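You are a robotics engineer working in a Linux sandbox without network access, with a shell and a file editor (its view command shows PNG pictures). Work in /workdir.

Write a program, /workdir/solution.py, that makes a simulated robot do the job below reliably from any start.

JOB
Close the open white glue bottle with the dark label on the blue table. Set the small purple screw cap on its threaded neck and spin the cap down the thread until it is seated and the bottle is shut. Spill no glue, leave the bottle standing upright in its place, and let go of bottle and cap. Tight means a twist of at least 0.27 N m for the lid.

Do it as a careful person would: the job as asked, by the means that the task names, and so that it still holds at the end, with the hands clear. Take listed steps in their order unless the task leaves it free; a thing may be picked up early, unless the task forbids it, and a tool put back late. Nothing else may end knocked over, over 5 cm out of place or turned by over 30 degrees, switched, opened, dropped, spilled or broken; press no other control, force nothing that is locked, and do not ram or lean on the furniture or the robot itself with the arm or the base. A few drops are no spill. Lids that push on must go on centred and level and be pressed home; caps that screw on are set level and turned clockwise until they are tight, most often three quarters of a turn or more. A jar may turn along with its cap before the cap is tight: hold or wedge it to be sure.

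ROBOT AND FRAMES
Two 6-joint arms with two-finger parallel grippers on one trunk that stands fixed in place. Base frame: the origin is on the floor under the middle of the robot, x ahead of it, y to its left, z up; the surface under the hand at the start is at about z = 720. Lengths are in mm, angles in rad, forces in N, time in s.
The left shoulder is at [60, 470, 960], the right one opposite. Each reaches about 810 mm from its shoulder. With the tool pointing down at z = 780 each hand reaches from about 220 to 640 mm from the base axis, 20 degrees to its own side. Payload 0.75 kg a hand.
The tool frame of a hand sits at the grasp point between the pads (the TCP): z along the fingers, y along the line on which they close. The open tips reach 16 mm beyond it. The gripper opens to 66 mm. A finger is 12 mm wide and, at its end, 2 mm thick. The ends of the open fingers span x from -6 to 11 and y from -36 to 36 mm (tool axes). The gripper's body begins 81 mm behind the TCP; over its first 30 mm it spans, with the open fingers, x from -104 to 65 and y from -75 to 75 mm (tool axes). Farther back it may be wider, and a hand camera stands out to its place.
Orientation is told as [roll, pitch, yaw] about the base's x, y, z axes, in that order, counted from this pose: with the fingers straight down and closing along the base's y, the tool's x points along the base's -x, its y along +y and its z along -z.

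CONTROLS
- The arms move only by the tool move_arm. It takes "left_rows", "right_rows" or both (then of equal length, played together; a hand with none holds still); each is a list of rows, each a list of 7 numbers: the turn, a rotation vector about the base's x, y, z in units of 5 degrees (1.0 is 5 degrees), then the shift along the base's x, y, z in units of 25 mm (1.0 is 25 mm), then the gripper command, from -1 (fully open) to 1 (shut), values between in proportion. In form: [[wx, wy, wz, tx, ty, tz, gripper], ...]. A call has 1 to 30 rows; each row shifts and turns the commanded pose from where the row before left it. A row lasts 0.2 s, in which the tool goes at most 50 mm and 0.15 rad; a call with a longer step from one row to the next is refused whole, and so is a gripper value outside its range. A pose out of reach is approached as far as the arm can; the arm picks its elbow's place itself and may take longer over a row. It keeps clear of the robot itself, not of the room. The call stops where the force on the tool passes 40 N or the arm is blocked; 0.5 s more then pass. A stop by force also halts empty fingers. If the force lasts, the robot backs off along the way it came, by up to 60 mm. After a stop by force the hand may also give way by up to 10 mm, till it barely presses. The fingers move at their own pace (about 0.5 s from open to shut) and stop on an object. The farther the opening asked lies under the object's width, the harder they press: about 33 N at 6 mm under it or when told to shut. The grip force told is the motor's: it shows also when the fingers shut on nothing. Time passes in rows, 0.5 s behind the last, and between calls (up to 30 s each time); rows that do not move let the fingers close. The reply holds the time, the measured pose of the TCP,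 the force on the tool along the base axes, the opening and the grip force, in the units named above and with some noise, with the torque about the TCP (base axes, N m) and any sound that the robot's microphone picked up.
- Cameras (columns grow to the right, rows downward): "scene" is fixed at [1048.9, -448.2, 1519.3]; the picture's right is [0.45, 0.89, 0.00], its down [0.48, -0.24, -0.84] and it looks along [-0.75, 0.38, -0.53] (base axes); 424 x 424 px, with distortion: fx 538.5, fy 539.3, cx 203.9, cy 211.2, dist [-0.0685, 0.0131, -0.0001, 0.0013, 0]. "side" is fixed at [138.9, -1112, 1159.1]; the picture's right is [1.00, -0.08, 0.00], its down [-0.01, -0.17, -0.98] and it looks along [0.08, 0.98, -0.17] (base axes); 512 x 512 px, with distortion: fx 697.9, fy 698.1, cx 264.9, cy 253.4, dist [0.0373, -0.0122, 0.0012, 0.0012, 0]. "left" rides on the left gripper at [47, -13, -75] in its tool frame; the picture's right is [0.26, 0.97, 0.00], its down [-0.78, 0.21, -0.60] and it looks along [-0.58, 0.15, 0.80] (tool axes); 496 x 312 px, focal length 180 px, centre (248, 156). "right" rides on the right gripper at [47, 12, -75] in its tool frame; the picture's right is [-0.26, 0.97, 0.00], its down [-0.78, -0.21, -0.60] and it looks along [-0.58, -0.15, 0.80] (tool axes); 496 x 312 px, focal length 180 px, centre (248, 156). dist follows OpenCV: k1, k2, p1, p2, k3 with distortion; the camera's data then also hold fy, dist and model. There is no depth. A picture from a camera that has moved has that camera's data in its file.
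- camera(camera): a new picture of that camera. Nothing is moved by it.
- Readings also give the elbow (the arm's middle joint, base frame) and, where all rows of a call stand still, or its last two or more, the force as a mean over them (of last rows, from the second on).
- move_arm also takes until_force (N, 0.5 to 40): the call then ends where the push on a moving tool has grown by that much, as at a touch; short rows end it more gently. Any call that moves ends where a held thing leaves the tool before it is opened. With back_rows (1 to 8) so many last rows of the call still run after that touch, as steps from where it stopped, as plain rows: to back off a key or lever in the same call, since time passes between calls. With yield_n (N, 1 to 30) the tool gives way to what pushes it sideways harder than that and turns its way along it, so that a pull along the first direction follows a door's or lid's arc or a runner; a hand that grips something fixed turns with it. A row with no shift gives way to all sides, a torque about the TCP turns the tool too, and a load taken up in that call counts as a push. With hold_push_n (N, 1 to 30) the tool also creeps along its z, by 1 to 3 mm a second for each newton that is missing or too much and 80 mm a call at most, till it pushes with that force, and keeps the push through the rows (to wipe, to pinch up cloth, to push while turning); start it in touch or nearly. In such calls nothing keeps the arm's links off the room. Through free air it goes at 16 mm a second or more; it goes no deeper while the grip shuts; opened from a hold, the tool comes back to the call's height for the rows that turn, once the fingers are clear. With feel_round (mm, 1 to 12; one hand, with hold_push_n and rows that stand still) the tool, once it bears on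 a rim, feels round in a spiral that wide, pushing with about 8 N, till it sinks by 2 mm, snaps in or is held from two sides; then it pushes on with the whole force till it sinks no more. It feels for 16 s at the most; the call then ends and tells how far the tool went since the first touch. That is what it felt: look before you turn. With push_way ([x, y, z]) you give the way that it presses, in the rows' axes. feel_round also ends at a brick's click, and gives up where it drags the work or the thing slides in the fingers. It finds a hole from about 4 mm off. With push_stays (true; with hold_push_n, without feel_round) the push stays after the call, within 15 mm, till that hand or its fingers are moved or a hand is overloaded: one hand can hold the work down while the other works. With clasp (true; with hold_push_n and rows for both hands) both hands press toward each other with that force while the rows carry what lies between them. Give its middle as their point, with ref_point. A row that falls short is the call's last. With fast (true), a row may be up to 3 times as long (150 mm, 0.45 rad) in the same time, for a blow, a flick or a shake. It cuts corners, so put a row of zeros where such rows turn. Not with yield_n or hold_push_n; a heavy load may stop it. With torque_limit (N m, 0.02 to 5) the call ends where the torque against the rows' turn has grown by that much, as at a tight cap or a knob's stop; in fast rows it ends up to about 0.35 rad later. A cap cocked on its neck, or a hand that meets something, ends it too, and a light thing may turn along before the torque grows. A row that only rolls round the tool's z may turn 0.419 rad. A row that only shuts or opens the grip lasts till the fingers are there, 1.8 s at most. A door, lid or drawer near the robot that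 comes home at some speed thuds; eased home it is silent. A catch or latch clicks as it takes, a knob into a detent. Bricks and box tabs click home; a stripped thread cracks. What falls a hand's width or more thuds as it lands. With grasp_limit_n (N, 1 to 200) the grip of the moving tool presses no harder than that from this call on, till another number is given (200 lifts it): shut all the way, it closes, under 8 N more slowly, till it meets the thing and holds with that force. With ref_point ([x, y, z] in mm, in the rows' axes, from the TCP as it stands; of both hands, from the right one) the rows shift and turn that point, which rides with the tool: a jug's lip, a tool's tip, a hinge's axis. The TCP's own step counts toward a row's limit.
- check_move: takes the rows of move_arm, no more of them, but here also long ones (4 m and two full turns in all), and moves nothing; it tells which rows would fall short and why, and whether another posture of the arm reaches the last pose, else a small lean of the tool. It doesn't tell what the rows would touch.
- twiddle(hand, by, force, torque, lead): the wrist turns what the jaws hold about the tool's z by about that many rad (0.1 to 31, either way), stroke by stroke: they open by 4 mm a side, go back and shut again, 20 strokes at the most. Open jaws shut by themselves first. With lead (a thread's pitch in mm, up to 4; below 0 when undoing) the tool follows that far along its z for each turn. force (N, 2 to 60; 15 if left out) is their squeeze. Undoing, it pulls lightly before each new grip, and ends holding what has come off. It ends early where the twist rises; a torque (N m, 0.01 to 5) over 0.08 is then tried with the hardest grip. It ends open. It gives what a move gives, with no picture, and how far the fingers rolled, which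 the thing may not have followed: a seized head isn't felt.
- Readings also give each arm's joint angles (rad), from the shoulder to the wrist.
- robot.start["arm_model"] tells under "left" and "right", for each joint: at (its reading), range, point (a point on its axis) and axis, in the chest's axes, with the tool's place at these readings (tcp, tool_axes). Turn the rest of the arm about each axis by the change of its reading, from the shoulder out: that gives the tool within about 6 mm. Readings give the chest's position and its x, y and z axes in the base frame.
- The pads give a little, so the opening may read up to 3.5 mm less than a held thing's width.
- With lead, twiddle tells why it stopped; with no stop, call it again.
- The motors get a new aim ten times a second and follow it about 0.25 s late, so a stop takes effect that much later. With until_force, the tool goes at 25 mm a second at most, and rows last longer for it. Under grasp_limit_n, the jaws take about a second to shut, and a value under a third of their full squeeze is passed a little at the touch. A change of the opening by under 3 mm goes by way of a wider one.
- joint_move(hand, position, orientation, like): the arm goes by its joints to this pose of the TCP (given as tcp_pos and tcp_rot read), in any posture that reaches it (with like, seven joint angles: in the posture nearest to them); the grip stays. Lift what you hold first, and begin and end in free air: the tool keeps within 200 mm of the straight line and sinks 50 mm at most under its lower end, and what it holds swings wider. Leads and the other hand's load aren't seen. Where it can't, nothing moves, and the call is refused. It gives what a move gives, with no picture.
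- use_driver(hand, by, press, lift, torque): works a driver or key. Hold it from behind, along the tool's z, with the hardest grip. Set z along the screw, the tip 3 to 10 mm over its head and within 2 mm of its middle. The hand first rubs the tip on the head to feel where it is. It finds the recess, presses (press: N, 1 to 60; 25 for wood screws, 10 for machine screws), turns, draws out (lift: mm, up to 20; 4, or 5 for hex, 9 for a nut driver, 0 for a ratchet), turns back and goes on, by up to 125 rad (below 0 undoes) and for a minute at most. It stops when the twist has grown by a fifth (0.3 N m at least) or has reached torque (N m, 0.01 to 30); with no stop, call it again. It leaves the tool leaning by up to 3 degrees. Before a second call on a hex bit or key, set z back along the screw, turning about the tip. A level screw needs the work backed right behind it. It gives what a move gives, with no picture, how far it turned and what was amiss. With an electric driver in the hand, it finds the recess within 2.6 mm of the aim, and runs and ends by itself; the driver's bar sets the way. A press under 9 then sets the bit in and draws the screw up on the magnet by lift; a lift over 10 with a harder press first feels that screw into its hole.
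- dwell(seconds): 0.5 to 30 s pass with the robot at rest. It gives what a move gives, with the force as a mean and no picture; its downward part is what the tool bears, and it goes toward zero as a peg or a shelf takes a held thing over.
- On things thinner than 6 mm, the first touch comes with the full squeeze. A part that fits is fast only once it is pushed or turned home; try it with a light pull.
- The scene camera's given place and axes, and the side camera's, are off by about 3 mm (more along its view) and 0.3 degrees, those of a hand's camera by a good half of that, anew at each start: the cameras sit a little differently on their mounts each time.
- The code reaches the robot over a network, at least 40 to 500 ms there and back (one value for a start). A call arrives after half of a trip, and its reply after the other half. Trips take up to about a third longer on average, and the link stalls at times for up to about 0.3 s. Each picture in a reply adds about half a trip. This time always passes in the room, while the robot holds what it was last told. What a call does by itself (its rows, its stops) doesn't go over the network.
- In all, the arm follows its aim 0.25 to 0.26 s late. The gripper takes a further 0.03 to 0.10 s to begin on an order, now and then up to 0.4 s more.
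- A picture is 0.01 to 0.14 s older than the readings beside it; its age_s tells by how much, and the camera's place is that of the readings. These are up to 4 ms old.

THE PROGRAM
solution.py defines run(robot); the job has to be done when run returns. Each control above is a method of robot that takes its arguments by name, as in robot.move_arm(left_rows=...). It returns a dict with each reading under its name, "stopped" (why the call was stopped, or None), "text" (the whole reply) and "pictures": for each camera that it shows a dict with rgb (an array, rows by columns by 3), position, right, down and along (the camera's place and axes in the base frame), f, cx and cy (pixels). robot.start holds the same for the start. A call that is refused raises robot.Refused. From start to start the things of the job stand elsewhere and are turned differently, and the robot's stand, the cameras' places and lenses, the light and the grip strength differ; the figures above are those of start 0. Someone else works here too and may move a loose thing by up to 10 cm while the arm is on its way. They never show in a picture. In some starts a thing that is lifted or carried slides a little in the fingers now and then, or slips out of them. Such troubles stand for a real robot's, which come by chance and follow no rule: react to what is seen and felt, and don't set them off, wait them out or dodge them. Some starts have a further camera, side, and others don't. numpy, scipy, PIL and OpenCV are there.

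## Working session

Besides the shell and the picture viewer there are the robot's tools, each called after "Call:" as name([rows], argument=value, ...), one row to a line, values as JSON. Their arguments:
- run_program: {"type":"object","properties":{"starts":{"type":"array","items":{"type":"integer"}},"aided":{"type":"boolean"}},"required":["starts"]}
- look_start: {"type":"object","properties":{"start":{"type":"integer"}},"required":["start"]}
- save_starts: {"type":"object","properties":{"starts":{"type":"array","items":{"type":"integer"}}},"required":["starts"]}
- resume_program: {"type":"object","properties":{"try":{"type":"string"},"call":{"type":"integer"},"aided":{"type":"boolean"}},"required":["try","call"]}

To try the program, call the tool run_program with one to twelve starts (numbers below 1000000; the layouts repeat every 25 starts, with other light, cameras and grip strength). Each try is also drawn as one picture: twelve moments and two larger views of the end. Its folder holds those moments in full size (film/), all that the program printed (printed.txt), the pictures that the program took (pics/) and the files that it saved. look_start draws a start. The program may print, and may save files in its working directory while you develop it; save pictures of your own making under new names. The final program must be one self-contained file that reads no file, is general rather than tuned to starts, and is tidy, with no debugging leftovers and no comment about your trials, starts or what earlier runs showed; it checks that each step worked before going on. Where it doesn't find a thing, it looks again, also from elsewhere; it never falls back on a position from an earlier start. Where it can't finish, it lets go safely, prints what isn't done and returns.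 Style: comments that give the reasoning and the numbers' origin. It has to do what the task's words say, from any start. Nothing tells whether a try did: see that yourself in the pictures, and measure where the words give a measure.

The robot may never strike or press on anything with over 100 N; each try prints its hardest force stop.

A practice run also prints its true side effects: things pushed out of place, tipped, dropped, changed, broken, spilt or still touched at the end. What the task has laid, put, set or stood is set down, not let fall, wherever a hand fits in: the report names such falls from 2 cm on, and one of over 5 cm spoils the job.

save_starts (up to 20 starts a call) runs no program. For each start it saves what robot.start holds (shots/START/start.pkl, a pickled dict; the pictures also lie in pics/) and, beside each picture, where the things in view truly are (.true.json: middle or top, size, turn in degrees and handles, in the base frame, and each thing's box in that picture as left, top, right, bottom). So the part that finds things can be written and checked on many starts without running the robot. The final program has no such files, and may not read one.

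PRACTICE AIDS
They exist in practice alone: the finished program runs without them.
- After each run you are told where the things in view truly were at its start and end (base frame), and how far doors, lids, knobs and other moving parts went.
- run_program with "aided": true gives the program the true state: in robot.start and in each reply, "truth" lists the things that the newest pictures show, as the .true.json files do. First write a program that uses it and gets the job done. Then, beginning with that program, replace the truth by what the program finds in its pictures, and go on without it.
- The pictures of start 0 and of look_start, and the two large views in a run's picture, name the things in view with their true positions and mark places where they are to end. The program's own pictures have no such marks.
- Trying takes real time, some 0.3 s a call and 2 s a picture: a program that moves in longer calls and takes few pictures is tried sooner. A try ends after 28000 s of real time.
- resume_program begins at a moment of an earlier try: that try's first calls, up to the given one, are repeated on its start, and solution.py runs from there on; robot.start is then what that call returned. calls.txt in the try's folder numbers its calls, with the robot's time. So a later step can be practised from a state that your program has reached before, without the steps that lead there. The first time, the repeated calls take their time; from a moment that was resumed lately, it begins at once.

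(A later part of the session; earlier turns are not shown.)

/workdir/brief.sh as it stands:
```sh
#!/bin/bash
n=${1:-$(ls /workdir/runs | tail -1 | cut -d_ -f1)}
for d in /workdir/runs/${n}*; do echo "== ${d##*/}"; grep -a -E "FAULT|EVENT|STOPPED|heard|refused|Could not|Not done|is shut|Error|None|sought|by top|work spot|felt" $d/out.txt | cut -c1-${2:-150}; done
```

```bash
cd /workdir; ./brief.sh 024 220 | head -150
```

```text
== 024_start11
FAULTS ['drag', 'dragtop', 'drag', 'missneck']
#22 51s by top left bottle [508.3   5.  806.5] y164 t0.0 ERR [-39.7  30.    0.5] y-8 tt0
   FAULT dragtop
   #56 EVENT glue bottle [548. -25. 816.] -> [548. -25. 806.] y -9.0 t 0 at t= 49.9
#82 210s by top left bottle [539.7 -17.5 806.5] y145 t0.0 ERR [0.7 0.5 0.5] y-27 tt0
#160 572s work spot bottle [320.  -60.  806.5] y116 t0.0 ERR [-219.   -45.    -0.5] y-33 tt1
   FAULT drag
   #166 EVENT glue bottle [539. -15. 819.] -> [538. -17. 806.] y -30.0 t 0 at t= 118.2
#197 633s work spot bottle [320.  -40.  806.5] y116 t0.0 ERR [-145.   -34.    -0.5] y-23 tt1
   FAULT drag
   #209 EVENT glue bottle [464.  -7. 817.] -> [463.  -7. 806.] y -41.0 t 0 at t= 143.4
#240 683s work spot bottle [320.  -40.  806.5] y118 t0.0 ERR [-85.  -54.   -0.5] y-13 tt1
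   FAULT missneck
   #327 STOPPED move_arm stopped in row 5 (right hand): it sank and bears again, or is held from two sides; the commanded pose is now the measured one
#327 felt [1.3 1.6] -8.08 | [322.1 -46.2 887.8] z [ 0.5 -0.5] F -2 -4 -1 Tz 0.02 w 28.1 32.2 <318 -45 885 y-167 t1> <319 -46 807 y-63 t1>
#410 1038s by top left bottle [549.4 -23.4 806.5] y170 t0.0 ERR [11.4 -5.4  0.5] y26 tt0
#465 1105s sought bottle [548.6 -23.6 806.5] y171 t0.0 ERR [1.6 1.4 0.5] y-2 tt0
#469 1108s sought [ 0. -0.  1.] cap [548.2 -24.5 883.2] y17 t0.0 ERR [1.2 0.5 2.2] tt0
The bottle is shut and stands in its place.
== 024_start14
FAULTS ['drag', 'dragtop', 'drag', 'missneck']
#51 91s work spot bottle [280.  -20.  806.5] y-111 t0.0 ERR [-180.  -197.    -0.5] y32 tt1
#81 126s work spot bottle [280.  -20.  806.5] y-112 t0.0 ERR [-183.  -197.    -0.5] y31 tt0
   FAULT drag
   #87 EVENT glue bottle [462. 179. 818.] -> [461. 179. 806.] y 38.0 t 0 at t= 71.7
#118 180s work spot bottle [280.  -20.  806.5] y-112 t0.0 ERR [-156.  -132.     0.5] y69 tt0
   FAULT drag
   #124 EVENT glue bottle [435. 113. 814.] -> [435. 112. 806.] y 0.0 t 0 at t= 93.6
Could not go on: there is no place where both hands can work.
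#163 253s by top left bottle [460.1 177.  806.5] y38 t0.0 ERR [ 75.1 111.    0.5] y75 tt0
#210 312s by top left bottle [460.1 177.  806.5] y38 t0.0 ERR [ 77.1 113.    0.5] y79 tt0
   FAULT dragtop
   #244 EVENT glue bottle [384.  63. 817.] -> [384.  63. 806.] y -41.0 t 0 at t= 166.8
#270 396s by top left bottle [460.1 177.  806.5] y38 t0.0 ERR [38.1 76.   0.5] y44 tt0
#328 474s sought bottle [460.1 177.5 806.5] y39 t0.0 ERR [ 2.1 -2.5  0.5] y-0 tt0
#332 478s sought [-0. -0.  1.] cap [412.4 -71.8 735.4] y14 t0.0 ERR [ 2.4 -1.8  0.4] tt0
Not done: the cap is not on the bottle; the cap is not tight.
== 024_start20
FAULTS ['drag', 'dragtop', 'drag', 'missneck']
#51 108s work spot bottle [280.  -20.  806.5] y85 t0.0 ERR [ -14.  -109.    -0.5] y-8 tt0
   FAULT drag
   #57 EVENT glue bottle [294.  89. 817.] -> [294.  89. 806.] y -87.0 t 0 at t= 69.3
#90 179s work spot bottle [280.  -20.  806.5] y85 t0.0 ERR [ -4.  -45.   -0.5] y-1 tt0
   FAULT drag
   #96 EVENT glue bottle [285.  25. 820.] -> [286.  24. 806.] y -94.0 t 0 at t= 103.3
   FAULT missneck
   #171 STOPPED move_arm stopped in row 5 (right hand): it sank and bears again, or is held from two sides; the commanded pose is now the measured one
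#171 felt [0.8 0.4] -8.15 | [292.1  15.8 892. ] z [1.2 2.6] F 1 1 2 Tz 0.01 w 28.2 22.8 <288 17 885 y-164 t0> <288 17 807 y-97 t0>
#293 805s sought bottle [300.3  86.4 806.5] y95 t0.0 ERR [ 4.3 -1.6  0.5] y2 tt0
#297 809s sought [-0.  0.  1.] cap [299.2  87.  882.9] y-31 t0.0 ERR [ 3.2 -1.   1.9] tt0
The bottle is shut and stands in its place.
== 024_start21
FAULTS ['drag', 'dragtop', 'drag', 'missneck']
#22 59s by top left bottle [309.  125.9 806.5] y-104 t0.0 ERR [-4.  -0.1  0.5] y-40 tt0
#104 210s work spot bottle [280.  -20.  806.5] y-124 t0.0 ERR [ -36.  -144.    -0.5] y-21 tt0
   FAULT drag
   #110 EVENT glue bottle [316. 124. 815.] -> [315. 125. 806.] y -104.0 t 0 at t= 113.2
#141 274s work spot bottle [280.  -20.  806.5] y-111 t0.0 ERR [-27.  -77.   -0.5] y2 tt0
#171 324s work spot bottle [280.  -20.  806.5] y-110 t0.0 ERR [-31.  -75.   -0.5] y2 tt1
   FAULT drag
   #177 EVENT glue bottle [309.  56. 817.] -> [308.  57. 806.] y -112.0 t 0 at t= 168.5
#214 462s work spot bottle [280.  -20.  806.5] y-110 t0.0 ERR [-26.  -39.   -0.5] y3 tt1
#244 515s work spot bottle [280.  -20.  806.5] y-124 t0.0 ERR [-25.  -33.   -0.5] y-12 tt1
   FAULT missneck
   #305 STOPPED move_arm stopped in row 5 (right hand): it sank and bears again, or is held from two sides; the commanded pose is now the measured one
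#305 felt [1.1 0.2] -2.71 | [282.1 -31.1 897.4] z [ 2.1 16.9] F 3 5 2 Tz 0.03 w 28.3 24.9 <286 -29 893 y-168 t10> <287 -27 807 y-125 t0>
   #315 EVENT lid [410. -70. 739.] -> [412. -67. 735.] y 178.0 t 0 at t= 312.8
#322 717s sought [ 0. -0.  1.] cap [407.5 -66.2 735.5] y-6 t0.0 ERR [-4.5  0.8  0.5] tt0
   #370 STOPPED move_arm stopped in row 5 (right hand): it sank and bears again, or is held from two sides; the commanded pose is now the measured one
#370 felt [0.5 1.2] 1.87 | [292.8 -30.  901. ] z [-15.9  -0.2] F -2 -4 1 Tz 0.0 w 28.6 24.1 <295 -30 898 y-167 t15> <292 -31 807 y-123 t0>
   #380 EVENT lid [414. -64. 738.] -> [410. -63. 735.] y 169.0 t 0 at t= 402.8
#387 886s sought [-0. -0.  1.] cap [405.2 -62.7 735.3] y-4 t0.0 ERR [-4.8  0.3  0.3] tt0
   #579 EVENT lid [315. 129. 882.] -> [315. 123. 881.] y -70.0 t 0 at t= 613.8
#585 1322s by top left bottle [309.  125.9 806.5] y-64 t0.0 ERR [-6.   2.9  0.5] y40 tt0
#638 1426s sought bottle [308.2 125.  806.5] y-64 t0.0 ERR [-3.8 -0.   0.5] y1 tt0
#642 1431s sought [-0.  0.  1.] cap [308.9 125.1 883.1] y-16 t0.0 ERR [-3.1  0.1  2.1] tt0
The bottle is shut and stands in its place.
== 024_start211
FAULTS ['drag', 'dragtop', 'dragtop', 'missneck']
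#22 54s by top left bottle [508.8   3.8 806.5] y-16 t0.0 ERR [-39.2  28.8   0.5] y-8 tt0
   FAULT dragtop
   #56 EVENT glue bottle [546. -24. 817.] -> [544. -25. 806.] y -9.0 t 0 at t= 60.4
#82 233s by top left bottle [542.3 -20.  806.5] y-35 t0.0 ERR [1.3 0.  0.5] y-28 tt0
#160 654s work spot bottle [320.  -60.  806.5] y-64 t0.0 ERR [-221.   -40.    -0.5] y-30 tt1
   FAULT drag
   #166 EVENT glue bottle [541. -20. 819.] -> [541. -21. 806.] y -34.0 t 0 at t= 149.0
#197 754s work spot bottle [320.  -40.  806.5] y-62 t0.0 ERR [-150.   -45.    -0.5] y-20 tt0
   FAULT missneck
   #272 STOPPED move_arm stopped in row 5 (right hand): it sank and bears again, or is held from two sides; the commanded pose is now the measured one
#272 felt [1.4 3.1] -8.89 | [324.2 -44.2 889.7] z [0.3 0.2] F 4 7 4 Tz 0.0 w 27.9 23.1 <322 -40 885 y-166 t1> <321 -41 807 y-62 t1>
#360 1169s by top left bottle [549.7 -24.9 806.5] y-10 t0.0 ERR [ 8.7 -4.9  0.5] y26 tt0
#413 1253s sought bottle [549.3 -25.5 806.5] y-10 t0.0 ERR [ 1.3 -0.5  0.5] y-1 tt0
#417 1258s sought [-0.  0.  1.] cap [549.5 -27.1 883.4] y-0 t0.0 ERR [ 1.5 -2.1  1.4] tt0
The bottle is shut and stands in its place.
== 024_start3
FAULTS ['drag', 'drag', 'missneck']
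#22 48s by top left bottle [396.2 140.9 806.5] y-44 t0.0 ERR [ 1.2 -1.1  0.5] y-46 tt0
#70 122s by top left bottle [396.3 138.6 806.5] y-45 t0.0 ERR [ 1.3 -1.4  0.5] y-45 tt0
#151 236s work spot bottle [280.  -20.  806.5] y-96 t0.0 ERR [-116.  -160.    -0.5] y-53 tt1
#186 279s work spot bottle [280.  -20.  806.5] y-96 t0.0 ERR [-121.  -156.    -0.5] y-52 tt0
   FAULT drag
   #192 EVENT glue bottle [401. 136. 816.] -> [400. 136. 806.] y 136.0 t 0 at t= 141.0
#225 341s work spot bottle [280.  -20.  806.5] y-95 t0.0 ERR [-78.  -97.   -0.5] y-31 tt0
#255 383s work spot bottle [280.  -20.  806.5] y-96 t0.0 ERR [-79.  -95.   -0.5] y-32 tt0
#285 428s work spot bottle [280.  -20.  806.5] y-94 t0.0 ERR [-81.  -90.   -0.5] y-28 tt1
   FAULT drag
   #291 EVENT glue bottle [361.  71. 816.] -> [359.  71. 806.] y 114.0 t 0 at t= 203.2
#323 485s work spot bottle [280.  -20.  806.5] y-96 t0.0 ERR [-42.  -48.   -0.5] y-16 tt0
   FAULT missneck
   #385 STOPPED move_arm stopped in row 5 (right hand): it sank and bears again, or is held from two sides; the commanded pose is now the measured one
#385 felt [1.1 0.3] -9.57 | [283.4 -22.1 890.2] z [0.2 0.3] F 3 6 3 Tz 0.0 w 28.1 31.4 <282 -22 884 y-166 t0> <282 -22 806 y84 t0>
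   #454 EVENT lid [329.  35. 883.] -> [326.  26. 881.] y -71.0 t 0 at t= 354.4
   #489 EVENT glue bottle [364.  68. 808.] -> [367.  60. 807.] y 121.0 t 2 at t= 375.6
   #489 EVENT lid [365.  75. 883.] -> [369.  62. 882.] y -52.0 t 2 at t= 375.6
#531 863s by top left bottle [396.2 140.9 806.5] y0 t0.0 ERR [0.2 1.9 0.5] y44 tt0
#578 915s by top left bottle [396.2 140.9 806.5] y0 t0.0 ERR [-5.8  0.9  0.5] y47 tt0
#636 985s sought bottle [395.2 141.7 806.5] y-1 t0.0 ERR [ 1.2 -1.3  0.5] y-1 tt0
#640 989s sought [-0.  0.  1.] cap [395.2 141.6 883. ] y0 t0.0 ERR [ 1.2 -1.4  2. ] tt0
The bottle is shut and stands in its place.
```

```bash
cd /workdir; wc -l src/*.py; cat src/p5.py
```

```text
  1645 src/core.py
    35 src/dev.py
    81 src/lib0.py
   317 src/p1.py
   263 src/p2.py
   106 src/p3a.py
   174 src/p3b.py
   236 src/p4.py
   548 src/p5.py
    34 src/t_fault.py
    24 src/t_tip.py
    20 src/tail.py
    72 src/tail_fault.py
   117 src/vis0.py
    51 src/x1.py
    32 src/x2.py
    19 src/x3.py
    22 src/x4.py
  3796 total


# ---------------------------------------------------------------- the job

# Where each hand looks from at first (x, y to its own side, z, heading inward, dip): high over all that
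# stands on the table, and turned and tipped enough to tell the joints' errors from the camera's.
SURVEY = [(300, 260, 1070, 0, 90), (420, 250, 1040, 120, 90), (470, 120, 1070, 35, 62),
          (320, 110, 1030, -20, 90), (300, 240, 1060, 50, 80)]
# Other places to look from, for a thing that is hidden or has rolled away. Both lists end out of the other hand's way.
SEARCH = [(430, 350, 1030, -30, 70), (480, 180, 1030, 10, 55), (260, 90, 1030, 70, 90), (300, 240, 1060, 0, 90)]
PARK = (300, 240, 1060)
PITCH = 3.5             # mm for each turn, from how the hand sinks with the cap
THREAD = 1.5 * np.pi    # three quarters of a turn; the seal begins to drag 0.5 rad before their end
ROLL = 2.75             # the wrist rolls 3.05 rad either way, so one stroke can cover the whole thread
# N m above the idle wrist's reading. TIGHT is the 0.27 asked for and twice the noise. The wrist's friction
# may grow under load, so the cap is turned on to FIRM, unless the pads slip first (at 0.4 to 0.7 N m).
TIGHT, FIRM = 0.33, 0.5
SAFE_LEAN = 7 * DEG     # half of what would topple the bottle over its narrow foot


class Scout:
    """Moves the free hands about above the table, and keeps track of the bottle and the cap by sight."""

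    def __init__(self, robot):
        self.link = Link(robot)
        self.arms = self.link.arms
        self.holder, self.turner = self.arms.values()
        self.fixed = {}             # the fixed cameras' true poses
        self.bottle = self.cap = None

    def other(self, arm):
        return self.turner if arm is self.holder else self.holder

    def travel(self, arm, goal, splits=2):
        """Goes from one high posture to another; in parts, where one swing would stray too far and is refused."""
        start = arm.joints()
        try:
            stopped = arm.swing(goal) and arm.swing(goal)
        except self.link.robot.Refused:
            note("refused", start, goal)
            line = np.linspace(start, goal, int(np.abs(goal - start).max() / 0.08) + 4)
            if splits:
                middle = max(line[len(line) // 3:-(len(line) // 3)], key=lambda q: abs(q[4]))
                for end in (middle, goal):
                    self.travel(arm, end, splits - 1)
            stopped = not splits and arm.follow(line[1:])
        if stopped:
            raise GiveUp(f"the {arm.side} arm is held up on its way")

    def high_pose(self, arm, x, y, z, heading, dip):
        side = np.sign(arm.shoulder[1])
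        return Pose([x, side * y, z], tool_axes(-side * heading * DEG, dip * DEG))

    def watch(self, arm, target):
        """Frees a hand and parks it on its own side so that its camera, which looks out over the tips, sees a place."""
        arm.withdraw()
        way = target - self.high_pose(arm, *PARK, 0, 90).p
        dip = np.clip(np.arctan2(75 - way[2], length(way[:2]) + 47) + 22 * DEG, 55 * DEG, 90 * DEG)
        pose = Pose(target - way, tool_axes(bearing(way), dip))
        if pose.off(arm.pose()) > 20:
            self.travel(arm, arm.postures(pose)[0])

    def fixed_views(self):
        views = [self.link.view(name) for name in self.link.start["pictures"] if name not in self.arms]
        for view in views:
            view.pose = self.fixed.get(view.name, view.told)
        return views

    def views(self):
        return self.fixed_views() + [arm.look() for arm in self.arms.values()]

    def sweep(self, stations):
        views = []
        for arm in (self.turner, self.holder):
            arm.withdraw()
            self.travel(arm, arm.postures(self.high_pose(arm, *stations[0]))[0])
        for arm in self.arms.values():
            views.append(arm.look())
            for station in stations[1:]:
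                self.travel(arm, arm.postures(self.high_pose(arm, *station))[0])
                views.append(arm.look())
        return self.fixed_views() + views

    def search(self, find, views, name):
        pose = find(views) or find(self.sweep(SEARCH)) or find(self.sweep(SURVEY))
        if not pose:
            raise GiveUp(f"{name} is nowhere to be seen")
        return pose

    def survey(self):
        """Learns the arms' errors, finds the bottle and the cap, and gives what else is on the table."""
        views = self.sweep(SURVEY)
        if not register(views, self.arms):
            views += [view for view in self.sweep(SEARCH) if view.name in self.arms]
            if not register(views, self.arms):
                raise GiveUp("the hands' pictures of the table can't be matched, so the hands can't be aimed")
        self.fixed = {view.name: view.pose for view in views if view.name not in self.arms}
        self.bottle = stood(self.search(find_bottle, views, "the standing bottle"))
        self.cap = self.search(find_cap, views, "the cap")
        note("found", bottle=self.bottle, cap=self.cap)
        return Room(views, self.bottle, self.cap)

    def see_bottle(self, within=8):
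        """Whether the bottle stands within so many mm and degrees of where it should; if so, that is refined."""
        pose, score = confirm_bottle(self.views(), self.bottle, np.r_[10, 10, STANDING[2:5], 5 * DEG])
        note("see", score, bottle=pose)
        if not pose or pose.off(self.bottle) > within:
            return False
        self.bottle = stood(pose)
        return True

    def seek_bottle(self):
        """Finds the bottle anew, with both hands off it."""
        for arm in (self.turner, self.holder):      # the upper hand must go first
            self.watch(arm, self.bottle.p)
        pose = self.search(find_bottle, self.views(), "the standing bottle")
        self.bottle = upright(pose.p, self.bottle.yaw + wrap(pose.yaw - self.bottle.yaw, np.pi))
        note("sought", bottle=self.bottle)

    def see_cap(self, covered):
        """Whether the cap is on the table as it was seen; if so, that is refined. Once a hand covers it from
        most cameras, standing can't be told from lying any more."""
        views = self.views()
        cap, _ = confirm_cap(views, self.cap, reaches=(14, 8, 5, 3, 2)) if covered else read_cap(views, self.cap.p)
        note("see", cap=cap)
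        if not cap or length(cap.p - self.cap.p) > 10 or cap.z @ self.cap.z < np.cos(12 * DEG):
            return False
        self.cap = cap
        return True


class Job(Scout):
    def __init__(self, robot):
        super().__init__(robot)
        self.planners = []
        self.home = None            # where the bottle belongs
        self.taken_from = None      # where the level hand first took it
        self.turned = 0.0           # rad that the cap has been turned on the thread
        self.twists = []            # the torque after each step of that
        self.on_neck = self.tight = self.back = False

    def choose(self, ask, trouble):
        """What the careful planner answers, else the bolder one. With no answer it gives up, if `trouble` is given."""
        answer = next(filter(None, map(ask, self.planners)), None)
        if trouble and not answer:
            raise GiveUp(trouble)
        return answer

    def caps(self):
        return [] if self.on_neck else [placed(CAP_BALLS, self.cap)]

    # ------------------------------------------------------------ the bottle

    def grip_bottle(self, arm, hand, width, above=None):
        """Takes the bottle with this grip, coming from a posture `above` unless the hand is round it already.
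        It looks before each step. Where that fails, the hand ends up high and the bottle is found anew."""
        grip, before = self.bottle.inverse() @ hand, self.bottle
        self.watch(self.other(arm), self.bottle.p)
        if above is not None:
            self.travel(arm, above)
        arm.grip(OPEN)
        for share in (0,) if above is None else (1, 0.55, 0.12, 0):
            if not self.see_bottle():
                self.seek_bottle()
                if not self.taken_from:     # someone else has given it a new place
                    self.home = self.home.plus(self.bottle.minus(before))
                return False
            hand = self.bottle @ grip
            if arm.go(hand.toward(arm.way_up(hand)[0], share), step=14):
                break
            note("step", hand.off(arm.pose()), arm=arm)
        else:
            if arm.settle(hand, 3.5) < 6 and arm.pinch(width) and self.see_bottle(12):
                note("gripped", arm=arm)
                return True
        self.seek_bottle()
        return False

    def stand_slid(self, arm, expected, width):
        """Stands a bottle that has slid in the fingers where it is. If its foot caught on the table it
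        leans, and must not be let go so: it pivots between slack fingers while the hand goes over that foot."""
        for _ in range(4):
            views, hand = self.views(), arm.pose()
            guesses = [stood(expected).turned(lean * hand.R[:, 1], hand.p) for lean in both_ways(20, 10)]
            fits = [confirm_bottle(views, guess, LOOSE) for guess in [expected] + guesses]
            # Of fits that are about as good, the more upright one is the likelier.
            seen = max(fits, key=lambda fit: fit[1] - 0.6 * fit[0].tilt if fit[0] else -1)[0] or expected
            note("slid", bottle=seen, arm=arm)
            self.bottle = expected = stood(seen)
            end = Pose(self.bottle @ (seen.inverse() @ hand.p), hand.R)
            if not arm.holds(width):
                return
            if seen.tilt < SAFE_LEAN:
                return arm.set_down(end)
            arm.laden = False
            arm.grip(0, 6)
            arm.go(end, step=4, touching=True)

    def carry(self, arm, goal, width):
        """Carries the held bottle toward a standing pose, sets it down and lets go; or tells that there is no way.
        It looks after the lift and then every 80 mm, and ends early if the bottle has slid."""
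        stops = self.choose(lambda plan: plan.route(arm, arm.joints(), self.bottle, goal, self.caps()), None)
        if not stops:
            return False
        grip = self.bottle.inverse() @ arm.pose()
        hands = [stop.shifted(CARRY_LIFT * UP) @ grip for stop in stops]

        def carried(poses, step):
            stopped = arm.go(*poses, step=step)
            expected = arm.pose() @ grip.inverse()
            seen, _ = confirm_bottle(self.views(), expected, LOOSE)
            note("leg", seen and seen.off(expected), bottle=seen, arm=arm)
            return not stopped and arm.holds(width) and seen and seen.off(expected) < 7

        self.watch(self.other(arm), stops[len(stops) // 2].p)
        arm.laden = True
        # The load may keep the first lift short.
        lifted = carried(hands[:1], 4) and (arm.pose().p[2] > hands[0].p[2] - 4 or carried(hands[:1], 4))
        if lifted and all(carried(hands[first:first + 4], 9) for first in range(1, len(hands), 4)):
            arm.set_down(goal @ grip)
            self.bottle = goal
        else:
            self.stand_slid(arm, arm.pose() @ grip.inverse(), width)
        note("set down", arm=arm, bottle=self.bottle)
        arm.let_go()
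        note("let go", arm=arm)
        if not self.see_bottle(20):
            self.seek_bottle()
        return True

    def move_by_top(self, goal):
        """Takes the bottle by its neck, or its tight cap, and stands it as `goal`."""
        arm, hand, above = self.choose(lambda plan: plan.top_move(self.bottle, goal, self.caps()),
                                       "neither hand can turn the bottle where it stands")
        note("by top", arm.side, bottle=goal)
        width = CAP_WIDTH if self.on_neck else NECK_WIDTH
        if self.grip_bottle(arm, hand, width, above):
            self.carry(arm, goal, width)
            arm.withdraw()

    def hold_bottle(self, cap=None):
        """Ends with the bottle standing in the level left hand; with `cap`, in a grip fit for working with that."""
        arm = self.holder
        if arm.holds(BOTTLE_THICKNESS) and self.see_bottle(20):
            return
        for _ in range(12):
            heading = bearing(arm.pose().z)
            hand, above = side_grip(self.bottle, heading + wrap(self.bottle.yaw - heading, np.pi)), None
            if hand.off(arm.pose()) > 30:
                arm.withdraw()
                stand, way = self.choose(lambda plan: plan.hold_step(self.bottle, self.caps(), cap),
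                                         "the bottle stands where no hand can hold it")
                if stand:
                    self.move_by_top(stand)
                    continue
                hand, above = arm.pose_at(way[0]), way[1]
                note("hold", way[0] / DEG)
            place = self.bottle
            if self.grip_bottle(arm, hand, BOTTLE_THICKNESS, above):
                self.taken_from = self.taken_from or place
                return
        raise GiveUp("the bottle could not be taken")

    def bring_to_work(self):
        """Ends with the bottle standing, held, where the right hand can fetch the cap and turn it. It was let
        go after its way there, so it is upright and its neck at a known height."""
        for _ in range(10):
            self.hold_bottle(self.cap)
            goal = self.choose(lambda plan: plan.work_spot(self.bottle, self.holder.joints(), self.cap),
                               "there is no place where both hands can work")
            if goal is self.bottle:
                # A hand at rest creeps on the way it last went, so its last move is a light push onto the table.
                self.holder.go(self.holder.pose().shifted(-1.5 * UP), touching=True)
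                return
            note("work spot", bottle=goal)
            self.carry(self.holder, goal, BOTTLE_THICKNESS)
        raise GiveUp("the bottle keeps slipping")

    def stand_bottle(self, goal):
        """Takes the bottle to a place with the level hand, as far as there is a way, and leaves it."""
        for _ in range(10):
            if self.bottle.off(goal) < 10:
                break
            self.hold_bottle()
            if not self.carry(self.holder, goal, BOTTLE_THICKNESS):
                break
        self.holder.withdraw()

    # ------------------------------------------------------------ the cap

    def seek_cap(self):
        """Finds the cap anew: on the neck, where it may have slipped, or on the table."""
        self.watch(self.turner, upright((self.cap.p + self.bottle.p) / 2).p)
        views = self.views()
        cap, _ = confirm_cap(views, upright(self.bottle.p, 0, CAP_ON_THREAD))
        self.on_neck = bool(cap)
        self.cap = cap or self.search(find_cap, views, "the cap")
        note("sought", self.cap.z, cap=self.cap)

    def grip_cap(self, arm, hand, above):
        """Shuts a hand on the cap, looking before each step down. Gives the cap's pose in the hand, or None."""
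        self.travel(arm, above)
        arm.grip(CAP_OPENING)
        for share in (1, 0.2, 0):
            if not self.see_cap(covered=share < 1):
                return None
            hand = cap_grip(self.cap.p, hand.R)
            if arm.go(hand.toward(arm.way_up(hand)[0], share), step=10 + 10 * share):
                return None
        if arm.settle(hand, 3.5) > 6 or not arm.pinch(CAP_WIDTH):
            return None
        cap, _ = confirm_cap([arm.look()], self.cap, reaches=(6, 4, 2, 1.5))
        held = arm.pose().inverse() @ (cap or self.cap)
        note("cap gripped", held.p, cap=cap, arm=arm)
        return Pose(held.p * [1, 0, 1], held.R)     # the jaws have centred it

    def ready_cap(self):
        """Ends with the cap standing on its rim, in the right hand's reach and out of the bottle's way.
        One that fell or was put elsewhere is tipped and moved."""
        plan = self.planners[0]
        for _ in range(8):
            if (stands(self.cap) and any(plan.cap_grips(self.cap))
                    and (self.cap.p[1] < CAP_SIDE or plan.hold_step(self.bottle, self.caps(), self.cap))):
                return
            if self.taken_from and self.bottle.p[1] < 80:
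                self.hold_bottle()
                self.stand_bottle(self.choose(lambda plan: plan.side_spot(self.bottle, self.holder.joints(), self.cap),
                                              None) or self.bottle)
            self.holder.withdraw()
            arm, hand, above, poses = self.choose(lambda plan: plan.cap_step(self.cap, self.bottle),
                                                  "the cap is where no hand can get at it")
            self.watch(self.other(arm), self.cap.p)
            held = self.grip_cap(arm, hand, above)
            if held and not arm.go(*poses[:-1], step=15) and arm.holds(CAP_WIDTH):
                self.cap = cap_in(poses[-1], held)
                arm.set_down(self.cap @ held.inverse())
            self.watch(arm, self.cap.p)
            self.seek_cap()
        raise GiveUp("the cap could not be stood on its rim")

    def see_neck(self, view):
        """The bottle's pose, as its mouth and outline show it to the hand above; or None."""
        spread = np.array([8, 8, 0.3, 0.7 * DEG, 0.7 * DEG, 4 * DEG])
        pose, whole = fit_shape([view], BOTTLE_FROM_ABOVE, self.bottle, spread)
        mouth, rim = fit_shape([view], BOTTLE_FROM_ABOVE[1:], pose, np.array([3, 3, 0.1, 1e-4, 1e-4, 1e-4]), (2.5, 1.5))
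        note("body", whole, bottle=pose)
        note("mouth", rim, bottle=mouth)
        return mouth if rim[0] > 0.5 else pose if whole[0] > 0.35 else None

    def aim_cap(self, held):
        """Brings the held cap over the bottle. Gives its pose in the hand and the neck's top, both from
        one picture so that the camera's errors cancel; or None."""
        arm = self.turner
        # The cap turns with the arm's waist on its way, so that the wrist stays as it is.
        yaw = (arm.pose() @ held).yaw + bearing(self.bottle.p - arm.shoulder) - bearing(self.cap.p - arm.shoulder)
        over = upright(self.bottle.p, yaw, OVER_NECK_Z - CAP_GRIP_HEIGHT - TABLE_Z) @ held.inverse()
        for aside in (8, 20, 0):        # mm that the cap is held away from the camera, to uncover the mouth
            arm.go(over.shifted(-aside * over.R[:, 0]), step=18)
            if not arm.holds(CAP_WIDTH):
                break
            view = arm.look()
            cap, _ = confirm_cap([view], arm.pose() @ held, np.repeat([3, 0.1 * DEG], 3))
            note("in hand", cap and (arm.pose().inverse() @ cap).minus(held), cap=cap)
            bottle = self.see_neck(view)
            if cap and bottle:
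                return arm.pose().inverse() @ cap, bottle @ (NECK_TOP * UP)
        return None

    def set_cap_on(self, held, top):
        """Lowers the held cap over the neck till it rests on the thread. Tells whether it does."""
        arm, yaw = self.turner, (self.turner.pose() @ held).yaw
        on_rim, on_thread = CAP_HALF, CAP_ON_THREAD - NECK_TOP      # the cap's middle, above the neck's top

        def lower(place, height, step, touching=False):
            """Gives where the cap has got to: how far beside the neck's top, and how high above it."""
            if arm.holds(CAP_WIDTH):
                arm.go(upright(place, yaw, NECK_TOP + height) @ held.inverse(), step=step, touching=touching)
            return where()

        def where():
            way = (arm.pose() @ held).p - top
            return way[:2], way[2]

        # The cap has 1.2 mm of play and a descent scatters by half of that, so one that ends wide is done again.
        aim = top[:2]
        for allowed in np.linspace(0.6, 1.2, 7):
            for above in (12, 7, 3):
                miss, _ = lower(aim, on_rim + above, 6)
            note("above", miss, arm=arm)
            if length(miss) < allowed:
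                break
            aim = aim - 0.4 * miss
        miss, height = lower(aim, on_rim - 8, 3, touching=True)
        note("enter", miss, height, arm=arm)
        if height > on_rim - 4 and arm.holds(CAP_WIDTH):
            arm.play([arm.row()] * 4, hold_push_n=4, feel_round=6)
            miss, height = where()
            note("felt", miss, height, arm=arm)
        if on_thread + 3 < height < on_rim - 4:
            miss, height = lower(top[:2] + miss, on_thread - 1, 4, touching=True)
        note("on", miss, height, arm=arm)
        return height < on_thread + 8 and length(miss) < 10

    def bring_cap(self):
        """Tries once to take the cap and set it on the neck."""
        arm, q = self.turner, self.holder.joints()
        hand, above = self.choose(lambda plan: next(plan.cap_grips(self.cap, plan.round_work(self.bottle, q, 0)), None),
                                  "the hand can't get at the cap")
        held = self.grip_cap(arm, hand, above)
        if held:
            hand = arm.pose()
            arm.go(*arm.way_up(hand), step=15)
            aimed = arm.holds(CAP_WIDTH) and self.aim_cap(held)
            if aimed and self.set_cap_on(*aimed):
                self.on_neck, self.cap = True, arm.pose() @ held
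                return
            if arm.holds(CAP_WIDTH):
                # A miss cocks the cap and the bottle in their grips, so both are stood up and taken anew.
                arm.go(arm.way_up(arm.pose())[-1], step=8)
                arm.go(*arm.way_up(hand)[::-1], step=15)
                arm.set_down(hand)
                self.holder.let_go()
        self.seek_cap()

    # ------------------------------------------------------------ the thread

    def grip_on_neck(self, roll):
        """Takes the cap on the neck anew: level, centred, and with the wrist rolled to `roll`."""
        arm = self.turner
        arm.withdraw()
        self.cap = upright(self.cap.p, 0, CAP_ON_THREAD - PITCH * np.clip(self.turned, 0, THREAD) / (2 * np.pi))
        hand = Pose(self.cap.p + 4 * UP, tool_axes(bearing(self.cap.p - arm.shoulder) - roll, 90 * DEG))
        self.travel(arm, arm.postures(arm.way_up(hand)[-1])[0])
        arm.grip(CAP_OPENING)
        for above, reaches in ((45, (12, 8, 5, 3)), (12, (5, 3, 1.5))):
            arm.go(hand.shifted(above * UP), step=10)
            cap, _ = confirm_cap([arm.look()], self.cap, reaches=reaches)
            note("wound", cap=cap, arm=arm)
            if not cap:
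                return False
            self.cap, hand = cap, Pose([*cap.p[:2], hand.p[2]], hand.R)
        for above in (5, 0):
            arm.go(hand.shifted(above * UP), step=5)
        note("at cap", hand.minus(arm.pose())[:3], arm=arm)
        return arm.pinch(CAP_WIDTH)

    def twirl(self, way):
        """Rolls the gripped cap clockwise (way 1) or back (-1) as far as the wrist goes, pausing after each step."""
        arm = self.turner
        q, hand, stroke = arm.joints(), arm.pose(), 0.0
        arm.go(hand.shifted(-3 * UP), touching=True)        # a few newtons, so that the thread takes
        lead = arm.aim - q
        while way * q[5] < ROLL and arm.holds(CAP_WIDTH) and self.holder.holds(BOTTLE_THICKNESS):
            aims = []
            # One row of 0.14 rad adds about 0.13 N m once the seal drags, so the end is felt for row by row.
            for _ in range(3 if self.turned < THREAD - 1 else 1):
                stroke += way * 0.14
                self.turned += way * 0.14
                q = arm.solve(hand.turned(-stroke * UP).shifted(-PITCH * stroke / (2 * np.pi) * UP), q)
                aims.append(q + lead)
            if arm.command(aims):
                return
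            note("turn %.2f" % self.turned, arm=arm)
            yield

    def run_down(self):
        """Whether the cap has been turned far enough to be on its seat."""
        return self.turned > THREAD - 1.2

    def binds(self):
        """Measures the twist, and tells whether the cap should be turned no farther."""
        readings = [self.turner.reading("torque")[2]]
        while len(readings) < 3 and readings[0] > 0.25:
            self.link.call("dwell", seconds=0.5)
            readings.append(self.turner.reading("torque")[2])
        self.twists.append(np.mean(readings))
        # The wrist's own friction shows in the first 2 rad, where the cap runs free.
        twists = np.array(self.twists) - np.clip(np.median(self.twists[:5]), 0.02, 0.2)
        note("twist", twists[-1])
        # Slipping pads catch on the cap's ribs every third step, so within five they have given all that they can.
        return twists[-1] > (FIRM if self.run_down() else TIGHT) or twists[:-5].max(initial=0) > TIGHT

    def screw(self):
        """Turns the cap down, stroke by stroke, till it is tight or turns out not to be on the neck."""
        self.turned, self.twists = 0.0, []
        for _ in range(6):
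            if not self.holder.holds(BOTTLE_THICKNESS):
                self.watch(self.turner, self.bottle.p)
                self.hold_bottle()
            if not self.grip_on_neck(-ROLL):
                self.seek_cap()
                if not self.on_neck:
                    return
            elif any(self.binds() for _ in self.twirl(1)):
                if self.run_down():
                    self.tight = True
                    return
                # It binds too soon, so it sits askew: back it off past the thread's start, and begin anew.
                if self.grip_on_neck(ROLL) and any(self.turned < -0.8 for _ in self.twirl(-1)):
                    self.turned, self.twists = 0.0, []
        raise GiveUp("the cap does not come tight")

    # ------------------------------------------------------------ the whole

    def close_bottle(self):
        room = self.survey()
        self.planners = [Planner(self.holder, self.turner, room, care) for care in (1, 0.5)]
        self.home = self.bottle
        for _ in range(8):
            if not self.on_neck:
                self.ready_cap()
                self.bring_to_work()
                self.bring_cap()
            if self.on_neck:
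                self.screw()
            if self.tight:
                return
        raise GiveUp("the cap could not be set on the neck")

    def put_back(self):
        """Stands the bottle in its place, turned as it was."""
        if self.taken_from:
            self.watch(self.turner, self.taken_from.p)
            self.stand_bottle(self.taken_from)
        for _ in range(10 if self.home else 0):
            if self.bottle.off(self.home) < 12:
                break
            self.move_by_top(self.home)

    def last_look(self):
        """With both hands clear, checks that the bottle stands in its place with the cap on it."""
        if self.home:
            self.seek_bottle()
            self.back = self.bottle.off(self.home) < 25
            self.seek_cap()


def run(robot):
    job = Job(robot)
    # Whatever a step leaves undone, the later ones still put the bottle back and let go.
    for step in (job.close_bottle, job.put_back, job.turner.withdraw, job.holder.withdraw, job.last_look):
        try:
            step()
        except (GiveUp, robot.Refused) as why:
            print(f"Could not go on: {why}.")
    undone = [text for text, done in (("the cap is not on the bottle", job.on_neck), ("the cap is not tight", job.tight),
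                                      ("the bottle was not seen standing in its place", job.back)) if not done]
    print("Not done: " + "; ".join(undone) + "." if undone else "The bottle is shut and stands in its place.")
```

```bash
cd /workdir; cat src/p4.py
```

```text
# ---------------------------------------------------------------- planning

# The holding hand comes in almost level and pinches the flat sides 90 mm up, just under the shoulder. Its
# lower camera then clears a cap on the table, and its upper housing stays under the other hand.
HOLD_HEIGHT, HOLD_DIP, HOLD_DEPTH = 90.0, 8 * DEG, 8.0
TOP_GRIP_HEIGHT = 166.0     # the tips, 16 mm lower, end well above the shoulder
CAP_GRIP_HEIGHT = 7.0       # above the cap's middle: the tips end 6 mm above its rim, and so above the table
CARRY_LIFT = 11.0           # an open bottle is carried low: off the table, but not far to fall
OVER_NECK_Z = 948.0         # from here the camera sees the whole mouth past the held cap
CAP_OPENING = 52.0
CAP_SIDE = -85.0            # a cap at a lesser y is clear of the patch where both arms' reaches meet
FINGERS = 2 * len(FINGER_BALLS)
# A quarter turn of the hand about its closing line, between the two leans at which its cameras just clear the table.
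TIP_DIPS = (42, 132)


def side_grip(bottle, heading):
    axes = tool_axes(heading, HOLD_DIP)
    return Pose(bottle.p + HOLD_HEIGHT * UP + HOLD_DEPTH * axes[:, 2], axes)


def cap_grip(middle, axes):
    return Pose(middle - CAP_GRIP_HEIGHT * axes[:, 2], axes)


def cap_in(hand, held):
    """Where a hand is meant to have the cap that it holds as `held`: at its grip's middle."""
    return Pose(hand.p + CAP_GRIP_HEIGHT * hand.z, hand.R @ held.R)


def both_ways(most, step):
    """Angles from 0 outward, in rad."""
    return np.array(sorted(range(-most, most + 1, step), key=abs)) * DEG


def swollen(balls, by):
    return balls + [0, 0, 0, by]


class Planner:
    """Chooses grips and places. The left hand holds the bottle; the right, which must point straight down
    to turn the cap, only reaches the near middle of the table that way, so the bottle is brought there."""

    def __init__(self, holder, turner, room, care):
        self.holder, self.turner, self.room = holder, turner, room
        self.care = care        # the share of the usual margins that is kept

    def clear(self, arm, q, avoid=(), between=(), opening=OPEN):
        """Whether a posture is clear of the room, of `avoid`, and but for the fingers of `between`."""
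        balls = arm.balls(q, opening)
        to_plate = np.linalg.norm(balls[:, :3] - balls[:, :3].clip(*PLATE), axis=1) - balls[:, 3]
        to_table = balls[FINGERS:, 2] - balls[FINGERS:, 3] - TABLE_Z
        return (min(to_plate.min() / 16, to_table.min() / 8, self.room.gap(balls) / 12) > self.care
                and all(gap_between(balls, others) > 6 * self.care for others in avoid)
                and all(gap_between(balls[FINGERS:], others) > 6 * self.care for others in between))

    def passable(self, arm, start, goals, **obstacles):
        """The joint angles along straight lines through the goals, if all are at ease and clear."""
        if not (arm.ease(start) > self.care and self.clear(arm, start, **obstacles)):
            return None
        path = [start] + arm.line(goals, 20, start)
        if np.abs(np.diff(path, axis=0)).max(initial=0) > 0.4 or any(arm.ease(q) < self.care for q in path[::-1]):
            return None
        return path if all(self.clear(arm, q, **obstacles) for q in path[::-1]) else None

    def ways_to(self, arm, hand, **obstacles):
        """The ways to come down to a grip from above, each as (posture there, posture above)."""
        for q in arm.postures(hand):
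            path = self.passable(arm, q, arm.way_up(hand), **obstacles)
            if path:
                yield q, path[-1]

    # ------------------------------------------------------------ the bottle

    def holds(self, bottle, caps):
        """The ways to a level grip on the bottle's flat sides, the least twisted first."""
        ways = [way for heading in (bottle.yaw, bottle.yaw + np.pi)
                for way in self.ways_to(self.holder, side_grip(bottle, heading), avoid=[swollen(c, -6) for c in caps])]
        return sorted(ways, key=lambda way: abs(way[0][3]) + abs(way[0][4]))

    def route(self, arm, q, bottle, goal, caps):
        """Standing poses, some 20 mm or 10 degrees apart, by which the bottle held with posture q gets
        to `goal`, straight or round what is in the way. None if there are none."""
        grip, middle = bottle.inverse() @ arm.pose_at(q), bottle.toward(goal, 0.5)
        across = unit(np.cross(goal.p - bottle.p + 1e-3, UP))

        def leeway(pose):
            balls = placed(BOTTLE_BALLS, pose)
            return np.array([self.room.gap(balls), self.room.inset(balls) + 10] + [gap_between(balls, c) for c in caps])

        # It may start or end nearer to something than it should pass.
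        needed = np.minimum(15, np.minimum(leeway(bottle), leeway(goal)) - 2)
        for aside in (0, 40, -40, 80, -80, 120, -120):
            stops = [bottle]
            for end in (middle.shifted(aside * across), goal):
                way, start = end.minus(stops[-1]), stops[-1]
                count = int(max(length(way[:3]) / 20, length(way[3:]) / (10 * DEG))) + 1
                stops += [start.toward(end, (k + 1) / count) for k in range(count)]
            hands = [stop.shifted(CARRY_LIFT * UP) @ grip for stop in stops] + [goal @ grip] + arm.way_up(goal @ grip)
            if all(np.all(leeway(stop) > needed) for stop in stops) and self.passable(arm, q, hands):
                return stops
        return None

    def bottle_spot(self, bottle, q, cap, spots, suits):
        """A standing pose, on the first of these spots that `suits`, to which the level hand can carry the bottle."""
        arm, caps = self.holder, [placed(CAP_BALLS, cap)]
        heading = bearing(arm.pose_at(q).z)
        for spot in spots:
            outward = bearing(spot - arm.shoulder[:2])
            now = wrap(heading - outward)
            for swivel in sorted(both_ways(60, 15), key=lambda angle: abs(angle) + 0.5 * abs(angle - now)):
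                goal = upright(spot, bottle.yaw + swivel - now)
                there = arm.solve(side_grip(goal, outward + swivel), q)
                if (self.room.has_spot(placed(BOTTLE_BALLS, goal)) and self.passable(arm, there, [])
                        and suits(goal, there) and self.route(arm, q, bottle, goal, caps)):
                    return goal
        return None

    def round_work(self, bottle, q, spare):
        """What the turning arm must keep off. The other arm gets more room than the bottle does."""
        return [swollen(placed(BOTTLE_BALLS, bottle), spare), swollen(self.holder.balls(q, BOTTLE_THICKNESS), 8 + spare)]

    def fit_for_work(self, bottle, q, cap, spare=0):
        """Whether the cap can be fetched and turned, with `spare` mm to spare, while the bottle is held here."""
        over = Pose([*bottle.p[:2], OVER_NECK_Z], tool_axes(0, 90 * DEG))
        return (self.turner.stretch(over) < WRIST_REACH - 8 * self.care - spare
                and any(self.cap_grips(cap, self.round_work(bottle, q, spare))))

    def work_spot(self, bottle, q, cap):
        """Where to cap the bottle, now held with posture q; None if nowhere."""
        if self.fit_for_work(bottle, q, cap):
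            return bottle

        def cost(spot):
            # A short way counts, but so do a turning arm that is well bent and room round the cap.
            return (length(spot - bottle.p[:2]) + 2 * max(length(spot - self.turner.shoulder[:2]) - 500, 0)
                    + 3 * max(135 - length(spot - cap.p[:2]), 0) + 2 * max(self.room.near_edge + 70 - spot[0], 0))

        spots = [spot for spot in np.mgrid[240:520:20, -300:60:20].reshape(2, -1).T
                 if length(spot - self.turner.shoulder[:2]) < 530 and length(spot - cap.p[:2]) > 100]
        return self.bottle_spot(bottle, q, cap, sorted(spots, key=cost),
                                lambda goal, there: self.fit_for_work(goal, there, cap, 8 * self.care))

    def side_spot(self, bottle, q, cap):
        """Where the bottle can stand out of the way, on the holding hand's side, while the cap is seen to."""
        spots = [spot for spot in np.mgrid[260:580:30, 90:300:30].reshape(2, -1).T if length(spot - cap.p[:2]) > 200]
        return self.bottle_spot(bottle, q, cap, sorted(spots, key=lambda spot: length(spot - bottle.p[:2])),
                                lambda goal, _: self.holds(goal, []))

    def top_move(self, bottle, goal, caps):
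        """A way to take the bottle by its top and stand it as `goal`: (arm, grip, posture above), or None."""
        half = wrap(goal.yaw - bottle.yaw) / 2
        for dip, arm, swivel in product((90, 75, 60, 45, 30), (self.holder, self.turner), both_ways(40, 20)):
            heading = bearing(bottle.p - arm.shoulder) - half + swivel
            hand = Pose(bottle.p + TOP_GRIP_HEIGHT * UP, tool_axes(heading, dip * DEG))
            for q, above in self.ways_to(arm, hand, between=[placed(BOTTLE_BALLS, bottle)]):
                if arm.stretch(hand) < WRIST_REACH - 12 and self.route(arm, q, bottle, goal, caps):
                    return arm, hand, above
        return None

    def handy_stands(self, bottle, caps):
        """How a bottle that the level hand can't take (66 mm across the jaws, say) could be stood first."""
        inward = unit(np.array([400.0, 80.0]) - bottle.p[:2] + 1e-3)      # mid table, on the holding hand's side
        for shift, way in [(0, 0)] + list(product((50, 100, 150), both_ways(120, 60))):
            spot = bottle.p[:2] + shift * turn(way * UP)[:2, :2] @ inward
            outward = bearing(spot - self.holder.shoulder[:2])
            turns = {swivel: wrap(outward + swivel * DEG - bottle.yaw, np.pi) for swivel in range(-60, 41, 10)}
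            for swivel in sorted(turns, key=lambda s: abs(turns[s]) / DEG + s * s / 60):
                # It must still do if the turn comes out 8 degrees off.
                goal, *others = (upright(spot, bottle.yaw + turns[swivel] + off * DEG) for off in (0, -8, 8))
                if all(self.holds(pose, caps) for pose in [goal] + others) and self.top_move(bottle, goal, caps):
                    yield goal
                    break

    def hold_step(self, bottle, caps, cap=None):
        """Toward a level grip, and with `cap` one that leads on to a work spot: (None, the way to the grip),
        or (how to stand the bottle first, None), or None."""
        def way_to(stand):
            return next((way for way in self.holds(stand, caps) if not cap or self.work_spot(stand, way[0], cap)), None)

        way = way_to(bottle)
        stand = None if way else next(filter(way_to, islice(self.handy_stands(bottle, caps), 3)), None)
        return (stand, way) if way or stand else None

    # ------------------------------------------------------------ the cap

    def cap_grips(self, cap, avoid=()):
        """The right hand's ways to take the standing cap: (grip, posture above). It leans as little as will do."""
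        arm = self.turner
        for dip, swivel in product((90, 82, 74, 66), both_ways(140, 20)):
            hand = cap_grip(cap.p, tool_axes(bearing(cap.p - arm.shoulder) + swivel, dip * DEG))
            if arm.stretch(hand) < WRIST_REACH - 8:
                for _, above in self.ways_to(arm, hand, avoid=avoid, opening=CAP_OPENING):
                    yield hand, above

    def cap_moves(self, cap, avoid, grips):
        """Ways to take the cap and set it down in the right hand's easy reach: (arm, grip, posture above, poses
        of the hand to the end). `grips` are the heading, the dip and the dip at the end to choose from."""
        spots = [upright(spot, 0, CAP_HALF) for spot in np.mgrid[260:520:40, -260:40:40].reshape(2, -1).T
                 if 350 < length(spot - self.turner.shoulder[:2]) < 550]
        spots = [spot.p for spot in spots if self.room.has_spot(swollen(placed(CAP_BALLS, spot), 45))
                 and all(gap_between(placed(CAP_BALLS, spot), others) > 60 for others in avoid)]
        spots.sort(key=lambda spot: (spot[1] > CAP_SIDE, length(spot - cap.p)))
        obstacles = dict(avoid=avoid, opening=CAP_OPENING)
        for (heading, dip, end_dip), arm in product(grips, (self.turner, self.holder)):
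            hand = cap_grip(cap.p, tool_axes(heading, dip * DEG))
            for q, above in self.ways_to(arm, hand, **obstacles):
                for spot, swivel in product(spots, both_ways(120, 30)):
                    end = cap_grip(spot, tool_axes(heading + swivel, end_dip * DEG))
                    poses = [hand.shifted(35 * UP), end.shifted(35 * UP), end]
                    if (any(self.ways_to(arm, end, **obstacles))
                            and self.passable(arm, q, poses + arm.way_up(end), **obstacles)):
                        yield arm, hand, above, poses

    def cap_tips(self, cap, avoid):
        """Ways to tip the cap by a quarter turn: from its top onto its side, or from its side onto its rim."""
        flat, back = TIP_DIPS
        if lies(cap):
            grips = [(bearing(-cap.z), flat, back), (bearing(cap.z), back, flat)]
        else:
            grips = [(heading, *dips) for heading in both_ways(180, 30) for dips in ((flat, back), (back, flat))]
        return self.cap_moves(cap, avoid, grips)

    def cap_step(self, cap, bottle):
        """One move toward a cap that stands on its rim where the right hand can take it, or None."""
        avoid = [swollen(placed(BOTTLE_BALLS, bottle), 10)]
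        headings = bearing(cap.z) + np.array([0, 2, 1, 3]) * np.pi / 2 if lies(cap) else both_ways(180, 30)
        shifts = self.cap_moves(cap, avoid, [(heading, dip, dip) for dip in (90, 70, 110, 45) for heading in headings])
        for move in shifts if stands(cap) else chain(self.cap_tips(cap, avoid), shifts):
            _, hand, _, poses = move
            after = poses[-1] @ hand.inverse() @ cap
            if any(self.cap_grips(after) if stands(after) else self.cap_tips(after, avoid)):
                return move
        return None
```

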